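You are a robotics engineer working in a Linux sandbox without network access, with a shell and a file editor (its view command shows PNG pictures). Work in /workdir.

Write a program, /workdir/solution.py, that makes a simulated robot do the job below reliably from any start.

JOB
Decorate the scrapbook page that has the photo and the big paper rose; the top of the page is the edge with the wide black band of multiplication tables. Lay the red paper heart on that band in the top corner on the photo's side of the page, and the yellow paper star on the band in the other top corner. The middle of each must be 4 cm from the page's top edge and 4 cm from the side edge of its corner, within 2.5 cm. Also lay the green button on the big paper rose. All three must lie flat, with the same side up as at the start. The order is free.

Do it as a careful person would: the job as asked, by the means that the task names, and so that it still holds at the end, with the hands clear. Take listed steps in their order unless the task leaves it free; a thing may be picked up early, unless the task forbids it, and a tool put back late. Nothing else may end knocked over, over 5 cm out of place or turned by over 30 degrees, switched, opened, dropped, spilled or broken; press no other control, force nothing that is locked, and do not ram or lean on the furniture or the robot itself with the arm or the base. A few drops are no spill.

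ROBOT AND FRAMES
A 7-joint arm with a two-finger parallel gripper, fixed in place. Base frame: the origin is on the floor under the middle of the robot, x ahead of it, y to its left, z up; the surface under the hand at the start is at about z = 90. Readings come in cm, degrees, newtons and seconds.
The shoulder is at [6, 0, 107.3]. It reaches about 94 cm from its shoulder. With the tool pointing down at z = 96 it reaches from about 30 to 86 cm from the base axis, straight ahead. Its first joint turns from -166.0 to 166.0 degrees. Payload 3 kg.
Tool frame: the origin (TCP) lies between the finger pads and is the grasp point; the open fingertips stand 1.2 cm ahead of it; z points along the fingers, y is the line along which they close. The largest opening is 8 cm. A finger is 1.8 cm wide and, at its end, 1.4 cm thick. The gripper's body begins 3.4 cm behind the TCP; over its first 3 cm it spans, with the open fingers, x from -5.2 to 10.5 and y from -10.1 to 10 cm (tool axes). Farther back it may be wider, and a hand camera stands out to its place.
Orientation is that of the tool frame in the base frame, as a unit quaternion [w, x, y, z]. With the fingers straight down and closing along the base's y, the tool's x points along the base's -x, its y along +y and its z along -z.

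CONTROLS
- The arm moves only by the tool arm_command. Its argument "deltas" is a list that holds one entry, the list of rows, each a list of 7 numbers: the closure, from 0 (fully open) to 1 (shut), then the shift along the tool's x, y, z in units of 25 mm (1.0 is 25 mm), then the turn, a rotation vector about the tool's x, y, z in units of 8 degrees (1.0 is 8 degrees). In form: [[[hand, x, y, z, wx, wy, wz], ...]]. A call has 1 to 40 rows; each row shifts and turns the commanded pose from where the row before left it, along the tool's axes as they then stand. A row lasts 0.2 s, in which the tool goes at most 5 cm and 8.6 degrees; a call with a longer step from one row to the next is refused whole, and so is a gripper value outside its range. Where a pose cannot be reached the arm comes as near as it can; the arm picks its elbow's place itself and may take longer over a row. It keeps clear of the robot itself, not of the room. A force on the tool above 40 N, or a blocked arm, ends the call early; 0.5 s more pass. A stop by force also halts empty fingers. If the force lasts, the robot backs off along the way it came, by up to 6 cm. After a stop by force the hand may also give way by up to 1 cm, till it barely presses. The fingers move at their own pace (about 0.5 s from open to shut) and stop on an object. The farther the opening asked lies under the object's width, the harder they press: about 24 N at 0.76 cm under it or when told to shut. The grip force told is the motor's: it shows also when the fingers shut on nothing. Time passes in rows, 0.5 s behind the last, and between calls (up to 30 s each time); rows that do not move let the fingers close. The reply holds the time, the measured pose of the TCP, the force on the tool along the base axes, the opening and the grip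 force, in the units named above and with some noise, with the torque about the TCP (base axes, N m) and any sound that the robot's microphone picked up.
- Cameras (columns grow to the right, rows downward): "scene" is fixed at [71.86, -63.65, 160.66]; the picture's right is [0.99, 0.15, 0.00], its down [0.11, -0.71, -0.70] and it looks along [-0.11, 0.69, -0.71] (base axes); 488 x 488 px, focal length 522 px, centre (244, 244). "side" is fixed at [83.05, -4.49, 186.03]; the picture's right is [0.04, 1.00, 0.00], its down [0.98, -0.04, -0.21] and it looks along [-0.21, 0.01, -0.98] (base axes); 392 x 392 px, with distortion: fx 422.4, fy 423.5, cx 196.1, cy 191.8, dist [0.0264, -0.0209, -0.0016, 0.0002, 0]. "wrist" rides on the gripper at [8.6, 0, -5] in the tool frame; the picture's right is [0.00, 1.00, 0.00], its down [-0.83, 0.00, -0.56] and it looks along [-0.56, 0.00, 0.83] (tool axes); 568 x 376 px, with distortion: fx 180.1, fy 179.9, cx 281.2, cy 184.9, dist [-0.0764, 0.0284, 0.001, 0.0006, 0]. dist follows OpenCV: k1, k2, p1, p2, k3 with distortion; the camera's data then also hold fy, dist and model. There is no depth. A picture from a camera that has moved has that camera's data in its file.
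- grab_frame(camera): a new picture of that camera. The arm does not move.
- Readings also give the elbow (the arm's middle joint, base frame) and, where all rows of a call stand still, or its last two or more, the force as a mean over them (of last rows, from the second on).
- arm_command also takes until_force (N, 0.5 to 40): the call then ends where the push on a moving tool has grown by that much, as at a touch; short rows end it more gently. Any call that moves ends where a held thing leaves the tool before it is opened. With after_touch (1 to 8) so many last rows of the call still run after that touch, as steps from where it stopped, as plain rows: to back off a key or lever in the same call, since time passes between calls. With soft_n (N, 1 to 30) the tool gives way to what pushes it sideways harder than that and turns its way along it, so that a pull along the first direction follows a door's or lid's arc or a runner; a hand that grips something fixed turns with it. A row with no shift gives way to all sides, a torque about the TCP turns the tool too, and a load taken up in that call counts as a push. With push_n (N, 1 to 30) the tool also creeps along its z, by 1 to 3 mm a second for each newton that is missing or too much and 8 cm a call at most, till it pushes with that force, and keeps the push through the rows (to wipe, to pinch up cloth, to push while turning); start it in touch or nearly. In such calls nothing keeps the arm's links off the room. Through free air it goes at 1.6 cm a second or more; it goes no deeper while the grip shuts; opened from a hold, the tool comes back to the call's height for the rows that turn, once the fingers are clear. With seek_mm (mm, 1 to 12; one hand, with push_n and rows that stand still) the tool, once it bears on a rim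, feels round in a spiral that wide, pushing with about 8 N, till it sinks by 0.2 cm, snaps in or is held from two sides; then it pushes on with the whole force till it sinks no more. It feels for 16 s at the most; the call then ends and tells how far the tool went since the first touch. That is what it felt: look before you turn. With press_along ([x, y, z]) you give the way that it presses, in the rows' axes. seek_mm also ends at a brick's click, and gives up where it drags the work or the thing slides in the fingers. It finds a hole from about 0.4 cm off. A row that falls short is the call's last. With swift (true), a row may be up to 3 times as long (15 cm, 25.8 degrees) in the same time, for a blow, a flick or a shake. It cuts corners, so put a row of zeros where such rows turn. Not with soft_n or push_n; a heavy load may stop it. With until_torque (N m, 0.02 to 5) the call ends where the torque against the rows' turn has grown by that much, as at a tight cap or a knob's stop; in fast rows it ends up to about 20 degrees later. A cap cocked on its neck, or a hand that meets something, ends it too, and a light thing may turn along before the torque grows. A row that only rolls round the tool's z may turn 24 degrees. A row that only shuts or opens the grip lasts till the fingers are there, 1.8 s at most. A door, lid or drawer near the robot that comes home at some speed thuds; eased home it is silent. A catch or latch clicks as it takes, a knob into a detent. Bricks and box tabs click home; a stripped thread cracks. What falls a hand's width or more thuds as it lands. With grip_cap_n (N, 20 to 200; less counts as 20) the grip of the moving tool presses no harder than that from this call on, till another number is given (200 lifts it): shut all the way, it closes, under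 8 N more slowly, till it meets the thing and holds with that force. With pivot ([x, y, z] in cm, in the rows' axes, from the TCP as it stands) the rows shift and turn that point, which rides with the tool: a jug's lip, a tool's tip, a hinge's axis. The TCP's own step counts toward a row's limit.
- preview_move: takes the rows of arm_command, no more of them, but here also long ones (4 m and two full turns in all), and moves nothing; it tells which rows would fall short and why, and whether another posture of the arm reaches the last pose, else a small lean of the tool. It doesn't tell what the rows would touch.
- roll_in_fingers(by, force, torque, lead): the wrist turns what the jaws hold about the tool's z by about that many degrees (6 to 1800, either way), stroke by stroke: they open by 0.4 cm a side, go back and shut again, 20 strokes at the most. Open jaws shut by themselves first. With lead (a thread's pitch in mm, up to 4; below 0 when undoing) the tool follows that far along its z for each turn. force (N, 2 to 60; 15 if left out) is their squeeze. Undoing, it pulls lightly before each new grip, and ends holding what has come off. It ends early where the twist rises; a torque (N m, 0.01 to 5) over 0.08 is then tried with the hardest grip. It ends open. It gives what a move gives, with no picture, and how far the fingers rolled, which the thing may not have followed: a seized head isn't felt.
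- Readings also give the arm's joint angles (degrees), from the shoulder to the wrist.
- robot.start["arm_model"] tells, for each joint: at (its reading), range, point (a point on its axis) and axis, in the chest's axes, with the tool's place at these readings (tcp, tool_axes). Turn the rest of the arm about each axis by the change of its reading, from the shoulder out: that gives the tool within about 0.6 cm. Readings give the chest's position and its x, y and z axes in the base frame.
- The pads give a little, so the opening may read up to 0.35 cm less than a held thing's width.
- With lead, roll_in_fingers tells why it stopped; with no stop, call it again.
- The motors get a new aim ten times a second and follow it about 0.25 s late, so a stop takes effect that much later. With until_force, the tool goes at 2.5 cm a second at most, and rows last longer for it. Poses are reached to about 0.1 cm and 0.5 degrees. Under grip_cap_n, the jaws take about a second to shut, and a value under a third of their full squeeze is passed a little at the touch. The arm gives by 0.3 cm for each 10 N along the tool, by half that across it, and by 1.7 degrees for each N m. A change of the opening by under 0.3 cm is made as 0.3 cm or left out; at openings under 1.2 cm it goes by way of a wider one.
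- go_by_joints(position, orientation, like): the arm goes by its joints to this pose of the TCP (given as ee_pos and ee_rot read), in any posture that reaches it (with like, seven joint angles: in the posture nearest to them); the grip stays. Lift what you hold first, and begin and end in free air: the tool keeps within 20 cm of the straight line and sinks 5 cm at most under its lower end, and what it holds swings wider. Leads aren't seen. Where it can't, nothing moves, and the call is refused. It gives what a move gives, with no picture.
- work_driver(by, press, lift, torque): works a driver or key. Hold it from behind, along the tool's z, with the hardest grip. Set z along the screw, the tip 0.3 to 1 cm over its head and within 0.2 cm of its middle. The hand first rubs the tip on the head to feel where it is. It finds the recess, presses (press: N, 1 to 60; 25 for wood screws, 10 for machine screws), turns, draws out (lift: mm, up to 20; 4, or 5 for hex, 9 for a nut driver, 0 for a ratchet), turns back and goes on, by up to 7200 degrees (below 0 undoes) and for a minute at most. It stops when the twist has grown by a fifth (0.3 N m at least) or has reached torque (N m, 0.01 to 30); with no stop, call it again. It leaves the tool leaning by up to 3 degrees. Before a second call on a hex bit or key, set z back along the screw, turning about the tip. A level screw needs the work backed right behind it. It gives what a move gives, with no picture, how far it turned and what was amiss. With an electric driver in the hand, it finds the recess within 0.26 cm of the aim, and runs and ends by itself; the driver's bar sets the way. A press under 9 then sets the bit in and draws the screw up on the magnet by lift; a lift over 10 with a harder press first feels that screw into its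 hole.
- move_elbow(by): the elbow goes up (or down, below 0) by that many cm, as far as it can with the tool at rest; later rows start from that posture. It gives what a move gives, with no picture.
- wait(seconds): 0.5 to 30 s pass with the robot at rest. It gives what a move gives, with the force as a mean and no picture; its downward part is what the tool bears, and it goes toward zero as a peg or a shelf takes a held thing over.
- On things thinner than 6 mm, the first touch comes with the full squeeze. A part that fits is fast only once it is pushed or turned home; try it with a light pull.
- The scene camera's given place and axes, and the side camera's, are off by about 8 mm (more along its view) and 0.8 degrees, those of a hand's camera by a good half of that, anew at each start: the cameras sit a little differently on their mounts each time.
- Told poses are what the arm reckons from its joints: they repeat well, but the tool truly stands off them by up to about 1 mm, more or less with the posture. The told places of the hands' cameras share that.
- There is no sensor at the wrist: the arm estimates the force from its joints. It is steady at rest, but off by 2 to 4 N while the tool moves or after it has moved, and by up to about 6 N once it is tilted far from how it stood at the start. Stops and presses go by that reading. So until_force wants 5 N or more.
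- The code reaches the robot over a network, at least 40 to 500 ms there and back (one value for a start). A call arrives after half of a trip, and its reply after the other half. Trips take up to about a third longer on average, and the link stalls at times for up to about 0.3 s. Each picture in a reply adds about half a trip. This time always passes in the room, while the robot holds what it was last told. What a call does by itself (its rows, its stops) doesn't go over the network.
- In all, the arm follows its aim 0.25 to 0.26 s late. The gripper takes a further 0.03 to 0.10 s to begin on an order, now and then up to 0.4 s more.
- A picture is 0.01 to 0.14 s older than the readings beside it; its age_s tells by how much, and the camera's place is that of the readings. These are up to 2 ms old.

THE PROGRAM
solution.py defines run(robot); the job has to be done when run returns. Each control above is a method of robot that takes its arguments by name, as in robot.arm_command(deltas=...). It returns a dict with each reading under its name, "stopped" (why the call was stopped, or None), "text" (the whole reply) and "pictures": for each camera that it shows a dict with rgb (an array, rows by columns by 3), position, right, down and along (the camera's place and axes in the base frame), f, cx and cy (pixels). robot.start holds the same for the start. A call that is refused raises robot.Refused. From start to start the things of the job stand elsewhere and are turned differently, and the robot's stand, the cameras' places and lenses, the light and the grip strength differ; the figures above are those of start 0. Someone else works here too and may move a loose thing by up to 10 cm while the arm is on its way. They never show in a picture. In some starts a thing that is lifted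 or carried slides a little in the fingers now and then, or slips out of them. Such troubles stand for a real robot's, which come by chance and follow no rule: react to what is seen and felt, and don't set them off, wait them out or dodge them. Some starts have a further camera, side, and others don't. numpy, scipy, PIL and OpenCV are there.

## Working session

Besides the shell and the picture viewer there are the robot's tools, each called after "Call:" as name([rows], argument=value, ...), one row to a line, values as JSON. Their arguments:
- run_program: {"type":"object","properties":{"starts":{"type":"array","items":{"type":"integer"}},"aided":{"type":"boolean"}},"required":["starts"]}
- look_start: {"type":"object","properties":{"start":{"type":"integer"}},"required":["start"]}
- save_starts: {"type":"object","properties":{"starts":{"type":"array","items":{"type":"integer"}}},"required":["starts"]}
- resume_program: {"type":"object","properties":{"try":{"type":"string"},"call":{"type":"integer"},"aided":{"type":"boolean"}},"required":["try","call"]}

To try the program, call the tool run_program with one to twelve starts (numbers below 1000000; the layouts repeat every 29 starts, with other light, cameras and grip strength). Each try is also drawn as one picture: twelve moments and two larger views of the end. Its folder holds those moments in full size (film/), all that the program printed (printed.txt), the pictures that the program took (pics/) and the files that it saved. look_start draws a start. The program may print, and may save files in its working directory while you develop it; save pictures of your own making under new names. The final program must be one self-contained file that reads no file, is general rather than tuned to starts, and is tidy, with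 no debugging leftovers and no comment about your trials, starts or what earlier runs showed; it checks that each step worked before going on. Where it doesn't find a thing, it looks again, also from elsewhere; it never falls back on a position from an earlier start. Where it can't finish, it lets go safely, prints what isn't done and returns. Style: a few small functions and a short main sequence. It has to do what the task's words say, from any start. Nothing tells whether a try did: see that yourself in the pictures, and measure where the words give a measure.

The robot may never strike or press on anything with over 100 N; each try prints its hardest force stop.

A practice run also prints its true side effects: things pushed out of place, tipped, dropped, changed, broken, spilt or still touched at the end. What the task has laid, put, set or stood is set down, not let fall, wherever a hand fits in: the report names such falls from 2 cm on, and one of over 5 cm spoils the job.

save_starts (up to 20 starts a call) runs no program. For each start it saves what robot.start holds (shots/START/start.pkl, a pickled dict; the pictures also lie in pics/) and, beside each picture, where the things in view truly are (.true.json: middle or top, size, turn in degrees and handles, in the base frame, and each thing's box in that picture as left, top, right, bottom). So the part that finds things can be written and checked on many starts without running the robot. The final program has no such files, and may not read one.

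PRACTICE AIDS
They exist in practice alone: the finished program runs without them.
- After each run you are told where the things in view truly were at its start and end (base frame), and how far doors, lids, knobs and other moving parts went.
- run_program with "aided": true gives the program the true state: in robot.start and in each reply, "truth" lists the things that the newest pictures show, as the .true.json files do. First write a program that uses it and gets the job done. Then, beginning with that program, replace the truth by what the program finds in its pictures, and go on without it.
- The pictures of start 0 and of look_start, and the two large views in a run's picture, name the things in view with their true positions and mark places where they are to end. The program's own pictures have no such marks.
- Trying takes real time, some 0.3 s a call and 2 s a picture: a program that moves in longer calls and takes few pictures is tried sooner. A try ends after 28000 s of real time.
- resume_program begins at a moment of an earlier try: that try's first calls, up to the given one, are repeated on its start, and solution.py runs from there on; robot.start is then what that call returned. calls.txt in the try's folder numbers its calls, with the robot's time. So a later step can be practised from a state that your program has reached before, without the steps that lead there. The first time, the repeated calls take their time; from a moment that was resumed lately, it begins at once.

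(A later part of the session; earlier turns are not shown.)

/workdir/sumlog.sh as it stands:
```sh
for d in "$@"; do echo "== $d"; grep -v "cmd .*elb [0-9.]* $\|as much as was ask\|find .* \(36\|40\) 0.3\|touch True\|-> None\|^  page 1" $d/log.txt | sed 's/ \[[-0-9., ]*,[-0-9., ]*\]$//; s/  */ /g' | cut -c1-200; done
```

```bash
cd /workdir && sh sumlog.sh runs/014_start19 | head -200
```

```text
== runs/014_start19
scan [67.27 -5.59] 9 t 26.3 cpu 5
 page 9 0.83 [75.01 -4.87] 0.0 1
scan [ 52.96 -11.89] [-22.05 -7.01] 9 t 50.9 cpu 20
 find heart 9 6 0.3 0.92 [-22.05 -7.02] 207 err [0.06 0.1 ]
 find heart 9 6 0.8999999999999999 0.96 [-22.07 -6.97] 204 err [0.04 0.15]
 find heart 1 3 0.3 0.98 [-22.09 -7.08] 206 err [0.02 0.04]
 TRANSFER [-21.68 -7.25 1.2 69.45 0. ] 3.5 clr 1.79 route [-21.68 -7.25 2.6 69.45 0. ] [-16.61 2.09 2.6 69.45 0. ] [-10.76 10.88 2.6 69.45 0. ]
 cmd 22 {'until_force': 12} 75.5 [55.07, -8.91, 92.66] w 2.59 0.1 F [-0.4, -1.5, 0.7] elb 138.2 stopped in row 4: the held thing left the tool; the commanded pose is 
 -> it slipped
scan [54.66 -8.65] [-20.35 -3.77] 9 t 97.3 cpu 27
 find heart 9 6 0.3 0.97 [-21.24 -5.56] 207 err [0.07 0.16]
 find heart 9 6 0.8999999999999999 0.92 [-21.23 -5.52] 207 err [0.09 0.2 ]
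 find heart 1 3 0.3 0.97 [-21.27 -5.63] 207 err [0.04 0.1 ]
 TRANSFER [-20.84 -5.82 1.2 72.42 0. ] 3.5 clr 2.4 route [-20.84 -5.82 2.6 72.42 0. ] [-16.2 2.79 2.6 72.42 0. ] [-10.75 10.9 2.6 72.42 0. ]
scan [57. 7.85] [-18.01 12.72] 9 t 154.6 cpu 35
 find star 9 6 0.3 0.97 [-18.02 12.73] 34 err [-0.01 0.16]
 find star 9 6 0.8999999999999999 0.94 [-18.02 12.74] 35 err [-0.01 0.17]
 find star 1 3 0.3 0.28 [-21.11 15.73] -4 err [ 0.2 -0.74]
scan [56.99 7.85] [-18.02 12.73] 9 t 188.2 cpu 44
 find star 9 6 0.3 0.93 [-21.32 16.61] 33 err [-0.01 0.15]
 find star 9 6 0.8999999999999999 0.96 [-21.24 16.59] 33 err [0.07 0.13]
 find star 1 3 0.3 0.98 [-21.32 16.57] 33 err [-0.01 0.11]
 TRANSFER [-21.47 15.99 1.2 69.41 0. ] 4.0 clr 2.4 route [-21.47 15.99 2.6 69.41 0. ] [-16.2 2.72 2.6 69.41 0. ] [-11.38 -11.76 2.6 69.41 0. ]
scan [33.86 10.62] [-41.15 15.5 ] 9 t 250.6 cpu 52
 find button 9 6 0.3 0.93 [-41.21 15.47] 1 err [-0. 0.09]
 find button 9 6 0.8999999999999999 0.79 [-41.16 15.45] 2 err [0.05 0.07]
scan [59.07 -0.55] [-15.94 4.32] 9 t 276.1 cpu 60
scan [33.86 10.56] [-41.15 15.44] 9 t 298.9 cpu 67
 find button 9 6 0.3 0.94 [-41.2 15.47] 0 err [0.01 0.09]
 find button 9 6 0.8999999999999999 0.78 [-41.19 15.56] -39 err [0.02 0.18]
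scan [59.08 -0.55] [-15.93 4.32] 9 t 324.4 cpu 74
scan [33.86 10.59] [-41.15 15.47] 9 t 347.4 cpu 81
 find button 9 6 0.3 0.94 [-41.25 15.55] 20 err [-0.04 0.17]
 find button 9 6 0.8999999999999999 0.82 [-41.23 15.56] 2 err [-0.02 0.18]
scan [59.06 -0.53] [-15.95 4.35] 9 t 367.2 cpu 89
scan [33.9 10.56] [-41.11 15.44] 9 t 391.2 cpu 96
 find button 9 6 0.3 0.95 [-41.21 15.47] 20 err [0. 0.1]
 find button 9 6 0.8999999999999999 0.78 [-41.15 15.44] 4 err [0.06 0.06]
 find button 1 3 0.3 0.71 [-41.35 15.46] 3 err [-0.14 0.09]
 TRANSFER [-46.63 16.87 1.69 74.99 15. ] None clr 0.57 route [-46.63 16.87 1.69 74.99 15. ] [-46.11 17.17 1.69 74.99 15. ]
scan [34.26 10.97] [-40.74 15.85] 9 t 437.2 cpu 107
 find button 9 6 0.3 0.98 [-40.79 15.87] 0 err [0.01 0.09]
 find button 9 6 0.8999999999999999 0.75 [-40.79 15.9 ] 8 err [0.02 0.12]
 find button 1 3 0.3 0.41 [-40.86 15.81] 2 err [-0.05 0.03]
scan [34.26 10.97] [-40.74 15.85] 9 t 476.9 cpu 119
 find button 9 6 0.3 0.96 [-40.78 15.88] 1 err [0.02 0.1 ]
 find button 9 6 0.8999999999999999 0.77 [-40.79 15.87] 2 err [0.01 0.1 ]
 find button 1 3 0.3 0.32 [-40.87 15.81] 1 err [-0.06 0.03]
 TRANSFER [-45.93 18.3 1.5 74.99 0. ] None clr 0.59 route [-45.93 18.3 1.5 74.99 0. ] [-45.41 18. 1.5 74.99 0. ]
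 touch False [ 0.04 -0. 4.69 0.14 0.34]
 -> the hand met something on the way down
scan [34.26 11. ] [-40.75 15.88] 9 t 520.2 cpu 130
 find button 9 6 0.3 0.92 [-40.78 15.82] 3 err [0.03 0.04]
 find button 9 6 0.8999999999999999 0.81 [-40.71 15.85] 1 err [0.1 0.07]
 find button 1 3 0.3 0.36 [-40.86 15.71] 0 err [-0.05 -0.06]
 TRANSFER [-46.24 17.09 1.64 74.99 10. ] None clr 0.49 route [-46.24 17.09 1.64 74.99 10. ] [-45.75 18.19 1.64 74.99 10. ]
scan [34.78 12.03] [-40.23 16.91] 9 t 570.5 cpu 141
 find button 9 6 0.3 0.95 [-40.79 15.89] 2 err [0.02 0.11]
 find button 9 6 0.8999999999999999 0.74 [-40.75 15.9 ] 4 err [0.06 0.12]
 find button 1 3 0.3 0.74 [-40.92 15.74] 3 err [-0.12 -0.03]
 TRANSFER [-45.89 18.2 1.69 64.99 15. ] None clr 0.31 route [-45.89 18.2 1.69 64.99 15. ] [-44.69 18.33 1.69 64.99 15. ]
scan [67.01 -4.87] [-8. 0.] 9 t 619.0 cpu 152
 page 9 0.8 [74.58 -4.59] 0.9 1
 find heart 9 2 0.3 0.9 [-10.99 11.52] 211 err [0.01 0.16]
 find heart 9 2 0.8999999999999999 0.91 [-10.84 11.32] 211 err [ 0.17 -0.04]
 find star 9 2 0.3 0.97 [-11.09 -11.24] 47 err [0.07 0.16]
 find star 9 2 0.8999999999999999 0.96 [-10.99 -11.06] 48 err [0.17 0.34]
 find button 9 2 0.3 0.0 [-1.65 0.3 ] -1 err [ 37.53 -15.22]
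 find button 9 2 0.8999999999999999 0.0 [-5.29 -3.18] 0 err [ 33.94 -18.76]
scan [35.36 11.12] [-38.97 16.32] 9 t 644.3 cpu 162
 find button 9 6 0.3 0.93 [-38.93 16.18] 11 err [0. 0.08]
 find button 9 6 0.8999999999999999 0.81 [-38.84 16.2 ] 1 err [0.09 0.1 ]
 find button 1 3 0.3 0.73 [-39.09 16.15] 2 err [-0.15 0.04]
 TRANSFER [-44. 18.58 1.69 64.11 15. ] None clr 0.29 route [-44. 18.58 1.69 64.11 15. ] [-43.42 18.75 1.69 64.11 15. ]
scan [35.97 11.15] [-38.36 16.34] 9 t 692.8 cpu 173
 find button 9 6 0.3 0.97 [-38.35 16.38] 1 err [-0.02 0.09]
 find button 9 6 0.8999999999999999 0.76 [-38.36 16.42] 2 err [-0.03 0.12]
```

```bash
cd /workdir && cat core.py
```

```text
"""Lay the paper heart, the paper star and the button on the scrapbook page.

The hand camera maps the counter by stereo and finds the page and the pieces. A piece that
lies too near other things for an upright grasp is first drawn out into the open.
Lengths are in cm, angles in degrees.
"""
from collections import namedtuple
from itertools import chain, islice

import cv2
import numpy as np
from scipy import ndimage
from scipy.optimize import least_squares, minimize
from scipy.spatial.transform import Rotation

COUNTER = 90.0
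THICKNESS = 0.3
ROSE_HEIGHT = 0.6
PAGE_HALF = 15.15


def unit(angle):
    return np.array([np.cos(np.radians(angle)), np.sin(np.radians(angle))])


def turning(angle):
    return np.array([unit(angle), unit(angle + 90)]).T


def bearing(v):
    return np.degrees(np.arctan2(v[1], v[0]))


def wrapped(angle, period=360):
    return (angle + period / 2) % period - period / 2


def lattice(half, step):
    a = np.arange(-round(half / step), round(half / step) + 1) * step
    return np.dstack(np.meshgrid(a, a, indexing="ij"))


def level(xy, height=0.0):
    return np.concatenate([xy, np.full(np.shape(xy)[:-1] + (1,), COUNTER + height)], -1)


# ---------------------------------------------------------------- the arm

# A pose is (x, y, z, yaw, tilt). At yaw 0 the hand camera is on the robot's side of the
# fingers; a positive tilt raises it.
YAW_RANGE = (-105, 195)
TRAVEL_HEIGHT = COUNTER + 20


def tool_axes(yaw, tilt):
    return Rotation.from_euler("ZY", [yaw, 180 + tilt], degrees=True).as_matrix()


def measured_pose(reading):
    return np.array(reading["ee_pos"], float), Rotation.from_quat(np.roll(reading["ee_rot"], -1)).as_matrix()


def raised(pose, by):
    return pose + (0, 0, by, 0, 0)


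def wrist_allows(xy, yaw):
    return YAW_RANGE[0] <= yaw - bearing(xy) <= YAW_RANGE[1]


class Arm:
    def __init__(self, robot):
        self.robot, self.reading, self.closure = robot, robot.start, 0.0

    def pose(self):
        place, axes = measured_pose(self.reading)
        roughly = bearing(place) - self.reading["joint angles"][6]
        yaw = roughly + wrapped(bearing(axes[:, 1]) - 90 - roughly)
        return np.array([*place, yaw, np.degrees(np.arcsin(axes[2, 0]))])

    def rows(self, targets, step, turn):
        (place, axes), last, rows = measured_pose(self.reading), self.pose(), []
        for target in targets:
            span = target - last
            count = 1 + int(max(np.linalg.norm(span[:3]) / step, np.linalg.norm(span[3:]) / turn))
            for pose in np.linspace(last, target, count + 1)[1:]:
                turned = tool_axes(*pose[3:])
                rotation = Rotation.from_matrix(axes.T @ turned).as_rotvec(degrees=True)
                rows.append([self.closure, *(axes.T @ (pose[:3] - place) / 2.5), *(rotation / 8)])
                place, axes = pose[:3], turned
            last = target
        return np.array(rows).tolist()

    def reaches(self, *targets):
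        try:
            return "every row is in reach" in self.robot.preview_move(deltas=[self.rows(targets, 15, 40)])["text"]
        except self.robot.Refused:
            return False

    def way_over(self, *targets):
        """A high way to straight above the first pose, or None unless all the poses are in reach."""
        here, over = self.pose(), targets[0].copy()
        over[2] = max(over[2], TRAVEL_HEIGHT)
        drawn_in = [np.array([*(50 * unit(bearing(pose))), *pose[2:]]) for pose in (here, over)]
        return next((way for way in ([over], [*drawn_in, over]) if self.reaches(*way, *targets)), None)

    def rise(self):
        pose = self.pose()
        self.move(raised(pose, max(TRAVEL_HEIGHT - pose[2], 0)), step=2)

    def touch_down(self, pose):
        """Feel for the surface at the pose; False if the hand meets something at another height."""
        if self.move(raised(pose, 1), step=1, until_force=7):
            self.move(raised(pose, -0.7), step=0.15, until_force=6)
        return -0.6 < self.pose()[2] - pose[2] < 0.8

    def move(self, *targets, step=3.5, **options):
        """Go through the poses in straight lines; False if the arm was stopped or fell short."""
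        rows = self.rows(targets, step, 7)
        for first in range(0, len(rows), 40):
            self.reading = self.robot.arm_command(deltas=[rows[first:first + 40]], **options)
            if self.reading["stopped"]:
                return False
        return np.all(abs(self.pose() - targets[-1]) < (1, 1, 1, 3, 3))

    def open_to(self, width):
        self.closure = float(np.clip(1 - width / 8, 0, 1))
        self.reading = self.robot.arm_command(deltas=[[[self.closure] + [0] * 6] * 2], grip_cap_n=20)

    def holds(self, width):
        return self.reading["gripper_force"] > 5 and abs(self.reading["gripper_width"] - width) < 0.8

    def look(self, camera="wrist"):
        picture = self.robot.grab_frame(camera=camera)["pictures"][camera]
        return View(picture, self.reading if camera == "wrist" else None)


# ---------------------------------------------------------------- pictures

class View:
    """A picture with its camera; for the hand camera, the hand itself is masked out."""

    def __init__(self, picture, reading=None):
        self.rgb = np.ascontiguousarray(picture["rgb"])
        self.told = (np.array(picture["position"], float),
                     np.array([picture["right"], picture["down"], picture["along"]], float).T)
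        self.lens = picture["f"], picture.get("fy", picture["f"]), picture["cx"] - 0.5, picture["cy"] - 0.5
        self.dist = [float(k) for k in picture.get("dist", [0] * 5)]
        self.mount(np.zeros(6))
        self.clear = np.ones(self.rgb.shape[:2], np.uint8)
        if reading:
            self.mask_hand(reading)

    def mask_hand(self, reading):
        place, axes = measured_pose(reading)
        self.clear[int(0.8 * len(self.clear)):] = 0
        outline = [(-0.7, 2.0), (2.2, 2.0), (3.5, -2.0), (3.5, -3.4), (-0.7, -3.4)]
        for side in (-1, 1):
            finger = np.array([(x, side * (reading["gripper_width"] / 2 + y), z)
                               for x in (-1.7, 1.7) for y, z in outline])
            pixels = np.stack(self.project(place + finger @ axes.T), -1).astype(np.int32)
            cv2.fillConvexPoly(self.clear, cv2.convexHull(pixels), 0)

    def mount(self, error):
        """Correct the told pose by a shift and a turn in the camera's own axes."""
        place, axes = self.told
        self.place = place + axes @ error[:3]
        self.axes = axes @ Rotation.from_rotvec(error[3:]).as_matrix()

    def project(self, points):
        q = ((points - self.place) @ self.axes).astype(np.float32)
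        depth = np.maximum(q[..., 2], 0.01)
        x, y = np.clip(q[..., 0] / depth, -3, 3), np.clip(q[..., 1] / depth, -3, 3)
        r = x * x + y * y
        k1, k2, p1, p2, k3 = self.dist
        fx, fy, cx, cy = map(float, self.lens)
        gain = 1 + r * (k1 + r * (k2 + r * k3))
        return (fx * (x * gain + 2 * p1 * x * y + p2 * (r + 2 * x * x)) + cx,
                fy * (y * gain + p1 * (r + 2 * y * y) + 2 * p2 * x * y) + cy)

    def sample(self, points):
        """The colours at a grid of points, and which of the points the picture shows."""
        u, v = self.project(points)
        return cv2.remap(self.rgb, u, v, cv2.INTER_LINEAR), cv2.remap(self.clear, u, v, cv2.INTER_NEAREST) > 0

    def on_counter(self, rays):
        rays = rays @ self.axes.T
        return self.place[:2] + rays[:, :2] * (COUNTER - self.place[2]) / rays[:, 2:]


def mosaic(views, points):
    """What several views show at the points; the darker middle value is free of glare."""
    colours, shown = map(np.array, zip(*(view.sample(points) for view in views)))
    colours[~shown] = 255
    count = shown.sum(0)
    rank = np.maximum(count - 1, 0)[None, ..., None] // 3
    return np.take_along_axis(np.sort(colours, 0), rank, 0)[0] * (count > 0)[..., None]


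def calibrate(views, centre):
    """The hand camera's mounting error that makes the views agree about the counter."""
    points, sift = level(centre + lattice(30, 0.15)), cv2.SIFT_create(1500, contrastThreshold=0.02)
    features, pairs = [], []
    for view in views:
        image, shown = view.sample(points)
        grey = (255 * np.sqrt(cv2.cvtColor(image, cv2.COLOR_RGB2GRAY) / 255)).astype(np.uint8)
        keys, looks = sift.detectAndCompute(grey, ndimage.binary_erosion(shown, iterations=6).astype(np.uint8))
        if len(keys) < 2:
            continue
        places = points[0, 0] + 0.15 * np.array([(key.pt[1], key.pt[0], 0) for key in keys])
        rays = (places - view.place) @ view.axes
        for other, other_places, other_rays, other_looks in features:
            matches = cv2.BFMatcher().knnMatch(looks, other_looks, k=2)
            i, j = np.array([(a.queryIdx, a.trainIdx) for a, b in matches
                             if a.distance < 0.75 * b.distance], int).reshape(-1, 2).T
            near = np.linalg.norm(places[i] - other_places[j], axis=1) < 5
            pairs.append((view, rays[i[near]], other, other_rays[j[near]]))
        features.append((view, places, rays, looks))

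    def disagreement(error):
        for view in views:
            view.mount(error)
        gaps = [(a.on_counter(p) - b.on_counter(q)).ravel() for a, p, b, q in pairs]
        return np.concatenate(gaps + [0.1 * error[:3], 5 * error[3:]])

    error = np.zeros(6)
    for scale in (0.5, 0.08):
        error = least_squares(disagreement, error, loss="cauchy", f_scale=scale, x_scale=[1] * 3 + [0.02] * 3).x
    return error


# ---------------------------------------------------------------- finding the page and the pieces

Found = namedtuple("Found", "likeness centre angle")
Page = namedtuple("Page", "likeness centre axes")


def likeness(image, pattern):
    """Concordance of the pattern with each window of the image: 1 where the two are the same."""
    ones = np.ones(pattern.shape[:2], np.float32)
    spread = ones.size * pattern.var((0, 1)).sum()
    for layer in np.moveaxis(np.atleast_3d(image), 2, 0).copy():
        total, squares = (cv2.matchTemplate(part, ones, cv2.TM_CCORR) for part in (layer, layer * layer))
        spread = spread + squares - total * total / ones.size
    return 2 * cv2.matchTemplate(image, pattern, cv2.TM_CCOEFF) / spread


def match(picture, pattern, half, angles, around, reach):
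    """Where and how turned pattern(xy) fits picture(xy) best: a coarse search, then a fine fit."""
    cell = half / 16
    places, patch = around + lattice(reach + half, cell), lattice(half, cell)
    image, guesses = picture(places), []
    for angle in angles:
        scores = likeness(image, pattern(patch @ turning(angle)))
        i, j = np.unravel_index(scores.argmax(), scores.shape)
        guesses.append((scores[i, j], angle, *(places[i, j] - patch[0, 0])))
    _, angle, *centre = max(guesses)
    fine = cell / 4
    image, patch = picture(centre + lattice(100 * fine, fine)), lattice(half, fine)
    soft = cv2.GaussianBlur(pattern(patch), (0, 0), 1.5)

    def mismatch(x):
        cells = (100 + (x[:2] + patch @ turning(x[2]).T) / fine).astype(np.float32)
        return -likeness(cv2.remap(image, cells[..., 1], cells[..., 0], cv2.INTER_LINEAR), soft).item()

    simplex = (0, 0, angle) + np.vstack([np.zeros(3), np.diag([cell, cell, 4])])
    fit = minimize(mismatch, simplex[0], method="Nelder-Mead", options={"initial_simplex": simplex, "xatol": 0.03})
    return Found(-fit.fun, centre + fit.x[:2], fit.x[2])


def page_pattern(xy):
    """Lightness and redness of the page's fields; x runs from top to bottom, y to the photo's side."""
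    x, y = xy[..., 0], xy[..., 1]
    sheet = abs(y) < PAGE_HALF
    pattern = np.zeros(xy.shape, np.float32) + np.float32((0.1, 0))
    pattern[sheet & (abs(x) < PAGE_HALF)] = 0.2, 0
    pattern[sheet & (x > -7.8) & (x < 12.8)] = 0.8, 0.15
    pattern[sheet & (x > -7.8) & (x < -3.2)] = 0.55, 0.5
    pattern[(x > -2.8) & (x < 12) & (y > -0.8) & (y < 9.3)] = 0.3, 0.1
    pattern[np.hypot(x + 5.1, y) < 3.9] = 0.3, 1.0
    return pattern


def find_page(views, around, reach):
    def picture(xy):
        image = mosaic(views, level(xy)).astype(np.float32) / 255
        return np.dstack([image[..., 1], 2 * (image[..., 0] - image[..., 1])])

    pages = []
    for side in (1, -1):
        found = match(picture, lambda xy: page_pattern(xy * (1, side)), 18, range(0, 360, 6), around, reach)
        pages.append(Page(found.likeness, found.centre, turning(found.angle) * (1, side)))
    return max(pages, key=lambda page: page.likeness)


def heart_shape(xy):
    """A square on its corner with two half discs; the tip points along x."""
    x, y = xy[..., 0], abs(xy[..., 1])
    return (abs(x - 0.17) + y < 1.655) | (np.hypot(x + 0.66, y - 0.83) < 1.17)


def star_shape(xy):
    """Five points, one of them along x."""
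    off = np.radians(abs(wrapped(np.degrees(np.arctan2(xy[..., 1], xy[..., 0])), 72)))
    return np.linalg.norm(xy, axis=-1) * (np.cos(off) + 1.7 * np.sin(off)) < 2.1


def button_shape(xy):
    return np.linalg.norm(xy, axis=-1) < 0.95


def find_piece(piece, views, around, reach, height=THICKNESS):
    def edges(image, xy):
        cell = np.linalg.norm(xy[1, 0] - xy[0, 0])
        return cv2.GaussianBlur(image, (0, 0), 0.15 / cell) - cv2.GaussianBlur(image, (0, 0), 0.5 / cell)

    def picture(xy):
        colours = mosaic(views, level(xy, height)).astype(np.float32) / 255
        hue, saturation, value = np.moveaxis(cv2.cvtColor(colours, cv2.COLOR_RGB2HSV), 2, 0)
        off = abs(wrapped(hue - piece.hue)) / piece.hue_range
        return edges(np.clip(3 - 2 * off, 0, 1) * np.clip(1.6 * saturation * value / piece.chroma - 0.4, 0, 1), xy)

    return match(picture, lambda xy: edges(piece.shape(xy).astype(np.float32), xy), piece.radius + 0.7,
                 range(0, piece.period, 9), around, reach)


def find_near(piece, views, around, reach):
    """The better match of the piece lying on the counter or page, or on the rose."""
    return max((find_piece(piece, views, around, reach, THICKNESS + under) for under in (0, ROSE_HEIGHT)),
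               key=lambda found: found.likeness)


# ---------------------------------------------------------------- what stands on the counter

def stereo(a, b, cell=0.17, half=40):
    """The height that view a sees along each ray, laid out by where the ray meets the counter."""
    base = (b.place - a.place)[:2]
    span, height, axes = np.linalg.norm(base), a.place[2] - COUNTER, turning(bearing(base))
    points = level(a.place[:2] + lattice(half, cell)[..., ::-1] @ axes.T)
    least = -int(0.85 * span / cell)
    count = 16 * int(np.ceil((1.8 * span / cell - least) / 16))
    images, shown = [], []
    for view in (a, b):
        image, mask = view.sample(points)
        image = (255 * np.sqrt(image / 255) * mask[..., None]).astype(np.uint8)
        images.append(cv2.copyMakeBorder(image, 0, 0, count, count, cv2.BORDER_CONSTANT))
        shown.append(ndimage.binary_erosion(mask, iterations=4))
< truncated lines 348-442 >
...-8.2)], 1.6, 1.3)
                + slab([(9.6, -5), (11, -7), (9, -8.3), (7.6, -6.3)], 1.25, 1.3)
                + slab([(3, -8.5), (8, -6.8)], 0.5, 1.3)
                + [(*(radius * unit(a)), z) for a in range(0, 360, 20)
                   for radius, z in ((4.4, -10.5), (4.4, -12.5), (4.4, -15), (9, -16))]
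                + [(x, -y, z) for x in (-2.5, 0, 2.5) for y in (6.5, 9.2) for z in (-11, -15)])


def hand_points(pose, opening):
    fingers = [(x, side * (opening / 2 + y), z) for side in (-1, 1) for x in (-0.9, 0.9)
               for y, z in ((0, 1.2), (1.4, 1.2), (1.4, -0.5), (2.6, -2), (0, -2))]
    return pose[:3] + np.vstack([HAND, fingers]) @ tool_axes(*pose[3:]).T


def touch_pose(xy, height, yaw, tilt, aside=0.0):
    """The pose that puts the fingertips' lowest edge at xy, or a point of it that far aside."""
    tip = np.array([-0.9 * np.sign(tilt), aside, 1.2])
    return np.array([*(level(xy, height) - tool_axes(yaw, tilt) @ tip), yaw, tilt])


def yaws(xy, first, step):
    return [yaw for yaw in np.arange(first % step - 360, 360, step) if wrist_allows(xy, yaw)]


def pinches(piece, found, tilts):
    """A tilted pad meets a flat piece with its corner only, so the aim allows for that wedge."""
    for x, y, direction, width in piece.grips:
        middle = found.centre + turning(found.angle) @ (x, y)
        for yaw in yaws(middle, found.angle + direction - 90, 180):
            for tilt in tilts:
                wedge = 0.18 / np.tan(np.radians(2 * tilt)) if tilt else 0
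                yield Hold(touch_pose(middle + wedge * unit(yaw), 0, yaw, tilt), width + 1.2, width)


def presses(found):
    """One fingertip of the open hand on top of the piece."""
    for yaw in yaws(found.centre, 0, 5):
        for tilt in (-15, -10, -5, 0, 5, 10, 15):
            for aside in (-5.6, -4.7, 4.7, 5.6):
                for along in (-0.5, 0, 0.5) if tilt else (-1, -0.5, 0, 0.5, 1):
                    yield Hold(touch_pose(found.centre + along * unit(yaw), THICKNESS, yaw, tilt, aside), 8, None)


def litter_map(piece, found, views):
    """A function that tells where flat things lie on the dark counter near the piece."""
    patch = lattice(20, 0.25)
    bright = mosaic(views, level(found.centre + patch, THICKNESS / 2)).max(-1) > 110
    bright &= ~ndimage.binary_dilation(piece.shape(patch @ turning(found.angle)), iterations=2)
    bright = ndimage.binary_opening(bright, iterations=1).astype(np.float32)
    return lambda xy: ndimage.map_coordinates(bright, np.moveaxis((xy - found.centre + 20) / 0.25, -1, 0), order=1)


def ranked(holds, room, litter, margin, tried):
    """(cost, hold) for the holds that keep the margin, the best first."""
    options = []
    for hold in holds:
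        clearance = room.clearance(hand_points(hold.pose, hold.opening))
        if clearance >= margin:
            soles = np.array([(x, side * (hold.opening / 2 + y), 1.2) for side in (-1, 1)
                              for x in (-0.9, 0, 0.9) for y in (-0.3, 0.5, 1.4)])
            soles = hold.pose[:3] + soles @ tool_axes(*hold.pose[3:]).T
            repeats = sum(np.all(abs(hold.pose - pose) < (1, 1, 1, 12, 4)) for pose in tried)
            cost = (np.exp(-1.5 * clearance) * 3 + 3 * litter(soles[:, :2]).mean() + repeats
                    + (hold.pose[4] / 30) ** 2 + 0.3 * ((hold.pose[3] - bearing(hold.pose) - 45) / 150) ** 4)
            options.append((cost, hold))
    return sorted(options, key=lambda option: option[0])


def is_clear(room, route, opening):
    legs = (np.linspace(a, b, 2 + int(np.linalg.norm((b - a) / (1, 1, 1, 5, 5)))) for a, b in zip(route, route[1:]))
    return all(room.clearance(hand_points(pose, opening)) >= CARRY_MARGIN - 0.1 for leg in legs for pose in leg)


def carries(piece, found, goal, room, litter, tried):
    """Upright holds, each with a low route to the goal that goes round what stands in the way."""
    bends = (found.centre + goal) / 2 + lattice(24, 4).reshape(-1, 2)
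    bends = sorted(bends, key=lambda xy: np.linalg.norm(xy - found.centre) + np.linalg.norm(xy - goal))
    holds = ranked(pinches(piece, found, [0]), room, litter, CARRY_MARGIN, tried)[:6]
    for height in (1.4, 2.7, 4.2):
        for _, hold in holds:
            start, ends = raised(hold.pose, height), []
            for turn in (0, 30, -30, 60, -60, 90, -90):
                xy = goal + turning(turn) @ (hold.pose[:2] - found.centre)
                end = np.array([*xy, start[2], start[3] + turn, 0])
                if wrist_allows(xy, end[3]) and room.clearance(hand_points(raised(end, -height), hold.opening)) > 1:
                    ends.append(end)
            routes = ([start, np.array([*xy, *start[2:]]), end] for end in ends[:2] for xy in bends)
            route = next((route for route in routes if is_clear(room, route, hold.opening)), None)
            if route:
                yield hold, route


def shifts(piece, found, goal, room, litter, tried):
    """Holds for a cramped piece, each with a straight way towards a place that allows an upright grasp."""
    ways = np.array([[0.6 * n * unit(a) for n in range(1, 25)] for a in range(0, 360, 6)])
    spots, steps = found.centre + ways, level(ways, -COUNTER)[:, :, None]
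    upright = list(pinches(piece, found, [0]))
    room_at = np.sort([room.clearance(hand_points(hold.pose, hold.opening) + steps)
                       for hold in upright[::1 + len(upright) // 12]], 0)[-2]
    cover = litter(spots[:, :, None] + lattice(piece.radius, piece.radius / 2).reshape(-1, 2)).mean(-1)
    good = spots[(room_at > 1.5) & (cover < 0.05) & room.bears(spots)]
    if not len(good):
        return
    left = np.linalg.norm(spots[:, :, None] - good, axis=-1).min(-1)
    worth = left < np.linalg.norm(good - found.centre, axis=1).min() - 0.5
    way_cost = (0.5 * left + 0.08 * np.linalg.norm(ways, axis=-1) + 0.04 * np.linalg.norm(spots - goal, axis=-1)
                + 3 * np.maximum.accumulate(cover, 1))
    slippery = piece.shape is button_shape
    holds = presses(found) if slippery else pinches(piece, found, (-30, -25, -20, -10, 0, 10, 20, 25, 30, 35))
    plans = []
    for cost, hold in ranked(holds, room, litter, TIGHT_MARGIN, tried)[:40]:
        start = raised(hold.pose, 0 if slippery else 0.5)
        clearance = np.minimum.accumulate(room.clearance(hand_points(start, hold.opening) + steps), 1)
        costs = np.where(worth & (clearance >= TIGHT_MARGIN) & room.bears(spots),
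                         cost + way_cost + 2 * np.exp(-1.5 * np.maximum(clearance, -1)), np.inf)
        best = np.unravel_index(costs.argmin(), costs.shape)
        plans.append((costs[best], hold, [start, start + (*ways[best], 0, 0, 0)]))
    yield from (plan[1:] for plan in sorted(plans, key=lambda plan: plan[0]) if plan[0] < np.inf)


# ---------------------------------------------------------------- looking around

class Survey:
    """All that the hand camera has seen so far."""
    STATIONS = [(-1, -1), (-1, 0), (-1, 1), (0, 1), (0, 0), (0, -1), (1, -1), (1, 0), (1, 1)]
    ALL_ROUND = [-90, -45, 0, 45, 90, 135, 180, 180, 135]

    def __init__(self, arm):
        self.arm, self.scans, self.room, self.page, self.mount = arm, [], None, None, np.zeros(6)
        self.left_at = {}
        pictures = arm.robot.start["pictures"]
        self.fixed_cameras = [name for name in pictures if name != "wrist"]
        place, axes = measured_pose(arm.robot.start)
        self.camera = (pictures["wrist"]["position"] - place) @ axes

    def look(self):
        view = self.arm.look()
        view.mount(self.mount)
        return view

    def go_to_view(self, xy, wish):
        for turn in sorted(range(-90, 181, 45), key=lambda turn: abs(turn - wish)):
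            yaw = bearing(xy) + turn
            pose = np.array([*(level(xy, 28) - tool_axes(yaw, 22) @ self.camera), yaw, 22])
            way = wrist_allows(pose, yaw) and self.arm.way_over(pose)
            if way:
                return self.arm.move(*way)
        return False

    def scan(self, centre):
        """Look down from nine places around the centre; till the page is known, also calibrate."""
        self.arm.open_to(0.5)
        wishes = [(0, 90, -45)[len(self.scans) % 3]] * 9 if self.page else self.ALL_ROUND
        views = [self.look() for station, wish in zip(self.STATIONS, wishes)
                 if self.go_to_view(centre + 8.5 * turning(bearing(centre)) @ station, wish)]
        if len(views) < 3:
            return None
        if self.page:
            self.room.add(views)
            self.scans.append((centre, views))
        else:
            self.mount = calibrate(views, centre)
        return views

    def search(self, hints, find, sure):
        """Scan around one hint after another, then over the rest of the counter, till find succeeds."""
        looked = []
        towards = bearing(self.page.centre if self.page else self.arm.pose())
        elsewhere = [far * unit(towards + turn) for turn in (0, 28, -28, 56, -56) for far in (45, 70)]
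        for _ in range(10):
            spot = next((spot for spot in chain(hints(), elsewhere) if np.linalg.norm(spot) < 90
                         and all(np.linalg.norm(spot - other) > 6 for other in looked)), None)
            if spot is None:
                break
            looked.append(spot)
            views = self.scan(spot)
            found = views and find(views, spot)
            if found and found.likeness > sure:
                return found, views
        return None, None

    def locate_page(self):
        def hints():
            if self.page:
                yield self.page.centre - 8 * self.page.axes[:, 0]
            for camera in self.fixed_cameras:
                page = find_page([self.arm.look(camera)], np.array([30, 0]), 75)
                if page.likeness > 0.55:
                    yield page.centre - 8 * page.axes[:, 0]

        page, views = self.search(hints, lambda views, spot: find_page(views, spot, 25), 0.68)
        if page and not self.page:
            self.room = Room(page.centre)
            self.room.add(views)
            self.scans.append((page.centre, views))
        self.page = page or self.page
        return views

    def locate(self, piece):
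        def hints():
            if piece.name in self.left_at:
                yield self.left_at[piece.name]
            seen = (find_piece(piece, views, centre, 36) for centre, views in self.scans[:-6:-1])
            yield from (found.centre for found in seen if found.likeness > piece.sure)
            seen = [find_piece(piece, [self.arm.look(camera)], 0.7 * self.page.centre, 40)
                    for camera in self.fixed_cameras]
            seen += [find_piece(piece, [view], centre, 36) for centre, views in self.scans[-2:] for view in views[::2]]
            yield from (found.centre for found in sorted(seen, key=lambda found: -found.likeness)
                        if found.likeness > piece.sure - 0.1)

        return self.search(hints, lambda views, spot: find_near(piece, views, spot, 6), piece.sure)

    def goal(self, piece):
        return self.page.centre + self.page.axes @ piece.goal

    def missing(self):
        """The pieces that a new look at the page doesn't show in their places."""
        views = self.locate_page()
        return [piece for piece in PIECES
                if not (views and self.in_place(piece, find_near(piece, views, self.goal(piece), 2)))]

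    def in_place(self, piece, found):
        return found.likeness > 0.55 and np.linalg.norm(found.centre - self.goal(piece)) < piece.tolerance


# ---------------------------------------------------------------- the job

def transfer(arm, hold, route):
    """From above the piece: take hold, follow the route and let go. Returns what went wrong, if anything."""
    if not arm.touch_down(hold.pose):
        return "the hand met something on the way down"
    if hold.width is None:
        pressed = [raised(pose, arm.pose()[2] - hold.pose[2] - 0.45) for pose in route]
        return None if arm.move(*pressed, step=0.3, until_force=18) else "the slide was stopped"
    arm.open_to(hold.width - (0.45 if hold.pose[4] else 0.9))
    trouble = None
    if not arm.holds(hold.width):
        trouble = "the jaws missed it"
    elif not (arm.move(route[0], step=0.4) and arm.move(*route[1:], step=1, until_force=12)):
        trouble = "the hand met something" if arm.holds(hold.width) else "it slipped"
    if arm.holds(hold.width):
        pose = arm.pose()
        if not arm.touch_down(raised(pose, hold.pose[2] - pose[2])):
            trouble = "it couldn't be set down there"
    arm.open_to(hold.opening)
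    return trouble


def bring(arm, survey, piece):
    """Work the piece towards its place, with a new look before each move."""
    tried, before = [], None
    for _ in range(8):
        found, views = survey.locate(piece)
        if not found:
            return print(f"The {piece.name} is nowhere to be seen.")
        if survey.in_place(piece, found):
            return None
        goal = survey.goal(piece)
        facts = piece, found, goal, survey.room, litter_map(piece, found, views), tried
        plans = ((arm.way_over(hold.pose, *route), hold, route)
                 for hold, route in chain(islice(carries(*facts), 6), islice(shifts(*facts), 12)))
        way, hold, route = next((plan for plan in plans if plan[0]), [None] * 3)
        if not way:
            print(f"No clear way to move the {piece.name} yet.")
            survey.scan((found.centre + 2 * goal) / 3)
            continue
        arm.open_to(hold.opening)
        settled = before is not None and np.linalg.norm(found.centre - before) < 0.4
        before, trouble = found.centre, "the hand met something above it"
        if arm.move(*way) and arm.move(raised(hold.pose, 6), until_force=10):
            seen = find_piece(piece, [survey.look()], found.centre, 3)
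            trouble = "it isn't seen where it lay"
            if settled or (seen.likeness > 0.5 and np.linalg.norm(seen.centre - found.centre) < 0.7):
                tried.append(hold.pose)
                trouble = transfer(arm, hold, route)
                survey.left_at[piece.name] = found.centre + (arm.pose() - hold.pose)[:2]
        arm.rise()
        if trouble:
            print(f"Moving the {piece.name}: {trouble}.")
        elif np.linalg.norm(route[-1][:2] - goal) < 1 and hold.width:
            return None
    return None


def run(robot):
    arm = Arm(robot)
    survey = Survey(arm)
    arm.rise()
    if not survey.locate_page():
        return print("Not done: the page is nowhere to be seen.")
    missing = PIECES
    for _ in range(3):
        for piece in missing:
            bring(arm, survey, piece)
        missing = survey.missing()
        if not missing:
            return print("The heart, the star and the button lie in their places.")
    return print("Not in its place: " + ", ".join(piece.name for piece in missing))
```

```bash
cd /workdir && sed -n 335,450p core.py
```

```text
def stereo(a, b, cell=0.17, half=40):
    """The height that view a sees along each ray, laid out by where the ray meets the counter."""
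    base = (b.place - a.place)[:2]
    span, height, axes = np.linalg.norm(base), a.place[2] - COUNTER, turning(bearing(base))
    points = level(a.place[:2] + lattice(half, cell)[..., ::-1] @ axes.T)
    least = -int(0.85 * span / cell)
    count = 16 * int(np.ceil((1.8 * span / cell - least) / 16))
    images, shown = [], []
    for view in (a, b):
        image, mask = view.sample(points)
        image = (255 * np.sqrt(image / 255) * mask[..., None]).astype(np.uint8)
        images.append(cv2.copyMakeBorder(image, 0, 0, count, count, cv2.BORDER_CONSTANT))
        shown.append(ndimage.binary_erosion(mask, iterations=4))
    matcher = cv2.StereoSGBM_create(least, count, 5, P1=300, P2=3000, disp12MaxDiff=1, preFilterCap=31,
                                    uniquenessRatio=8, speckleWindowSize=150, speckleRange=1,
                                    mode=cv2.STEREO_SGBM_MODE_HH4)
    shift = matcher.compute(*images)[:, count:-count] / 16
    valid = (shift >= least) & shown[0]
    for tried in (shift, 0, 0.35 * span / cell, 0.7 * span / cell):
        partner = np.clip(np.indices(shift.shape)[1] - tried, 0, len(shift) - 1).astype(int)
        valid &= np.take_along_axis(shown[1], partner, 1)
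    shift = np.maximum(shift, least) * cell
    return np.where(valid, height * shift / (span + shift), np.nan).astype(np.float32), axes / cell


class Room:
    """Votes for free and for taken space over the counter; what was never seen counts as taken."""
    CELL, HALF, ROOMY = 0.3, 72, 2.4
    LAYERS = np.r_[-2, 2:60]

    def __init__(self, centre):
        self.corner, size = centre - self.HALF, round(2 * self.HALF / self.CELL)
        self.free, self.taken = np.zeros((2, len(self.LAYERS), size, size), np.int16)

    def add(self, views):
        for a in views:
            for b in views:
                if 6 < np.linalg.norm(a.place - b.place) < 11 and abs(a.place[2] - b.place[2]) < 0.5:
                    self.vote(a.place, *stereo(a, b))
        self.update()

    def vote(self, camera, seen, to_pixels, size=240):
        i, j = np.clip((camera[:2] - self.corner) / self.CELL - size / 2, 0, self.free.shape[1] - size).astype(int)
        offset = self.corner + self.CELL * np.array([i, j]) - camera[:2]
        for k, height in enumerate(self.LAYERS * self.CELL):
            spread = to_pixels.T / (1 - height / (camera[2] - COUNTER))
            warp = np.column_stack([self.CELL * spread[:, ::-1], spread @ offset + len(seen) // 2])
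            above = cv2.warpAffine(seen, warp, (size, size), flags=cv2.INTER_NEAREST | cv2.WARP_INVERSE_MAP,
                                   borderValue=np.nan) - height
            self.free[k, i:i + size, j:j + size] += above < 0
            self.taken[k, i:i + size, j:j + size] += (above >= 0) & (above < 1.5)

    def update(self):
        solid = (self.taken >= 3) & (5 * self.taken >= 4 * self.free)
        self.ground = ndimage.minimum_filter(ndimage.uniform_filter(np.float32(solid[0]), 11) > 0.5, 5)
        solid[1:] |= np.logical_and.accumulate((solid | (self.free < 2))[1:], 0)
        top = (solid * np.int8(self.LAYERS[:, None, None])).max(0)
        self.top = top = ndimage.grey_closing(ndimage.median_filter(top, 3), 5)
        self.distance = np.full((self.LAYERS[-1] + 10,) + top.shape, self.ROOMY, np.float32)
        for k in self.LAYERS[2:]:
            outside, inside = (cv2.distanceTransform(np.uint8(part), cv2.DIST_L2, cv2.DIST_MASK_PRECISE)
                               for part in (top < k, top >= k))
            aside = self.CELL * np.where(top < k, outside - 0.5, 0.5 - inside)
            for up in range(8):
                away = np.hypot(np.maximum(aside, 0), up * self.CELL) if up else aside
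                self.distance[k + up] = np.minimum(self.distance[k + up], away)
        self.distance[:3] = self.distance[3]

    def clearance(self, points):
        """The least distance of each set of points from the things on the counter."""
        cells = np.moveaxis((points - level(self.corner)) / self.CELL, -1, 0)[[2, 0, 1]]
        return ndimage.map_coordinates(self.distance, cells, order=1, mode="nearest").min(-1)

    def bears(self, xy):
        """Whether the counter was seen at these places, well away from its edge."""
        return ndimage.map_coordinates(self.ground, np.moveaxis((xy - self.corner) / self.CELL, -1, 0), order=0)


# ---------------------------------------------------------------- planning

# grips: (x, y, direction, width) of the lines across a piece on which the jaws can hold it.
# goal: in page coordinates. sure: the likeness from which a match counts.
Piece = namedtuple("Piece", "name shape radius period hue hue_range chroma sure grips goal tolerance")
CORNER = PAGE_HALF - 4
PIECES = [
    Piece("heart", heart_shape, 2.1, 360, -6, 12, 0.45, 0.77,
          [(-0.24, 0.41, 135, 3.5), (-0.24, -0.41, -135, 3.5), (-0.66, 0, 90, 4.0)], (-CORNER, CORNER), 1.2),
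    Piece("star", star_shape, 2.1, 72, 42, 12, 0.42, 0.7,
          [(*(0.65 * unit(a)), a + 90, 4.0) for a in range(0, 360, 72)], (-CORNER, -CORNER), 1.2),
    Piece("button", button_shape, 0.95, 1, 100, 35, 0.11, 0.72,
          [(0, 0, a, 1.9) for a in range(0, 180, 10)], (-3.3, -1.25), 0.8),
]

# pose: where the fingertips touch down. width: what the jaws then close on, or None for a press from above.
Hold = namedtuple("Hold", "pose opening width")
CARRY_MARGIN, TIGHT_MARGIN = 0.6, 0.0


def slab(profile, half_width, step):
    """Points on the faces of a part of the hand, from its (x, z) profile in the tool frame."""
    corners = np.array(profile + profile[:1], float)
    rim = np.vstack([np.linspace(a, b, int(np.linalg.norm(b - a) / step) + 1, endpoint=False)
                     for a, b in zip(corners, corners[1:])])
    return [(x, y, z) for x, z in rim for y in np.linspace(-half_width, half_width, int(2 * half_width / step) + 2)]


HAND = np.array(slab([(-1.9, -3.4), (1.9, -3.4), (2.7, -10.5), (-2.7, -10.5)], 10.1, 1.3)
                + slab([(-5.2, -4.4), (-2.5, -4.4), (-2.5, -8.2), (-5.2, -8.2)], 1.6, 1.3)
                + slab([(9.6, -5), (11, -7), (9, -8.3), (7.6, -6.3)], 1.25, 1.3)
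                + slab([(3, -8.5), (8, -6.8)], 0.5, 1.3)
                + [(*(radius * unit(a)), z) for a in range(0, 360, 20)
                   for radius, z in ((4.4, -10.5), (4.4, -12.5), (4.4, -15), (9, -16))]
                + [(x, -y, z) for x in (-2.5, 0, 2.5) for y in (6.5, 9.2) for z in (-11, -15)])


def hand_points(pose, opening):
```

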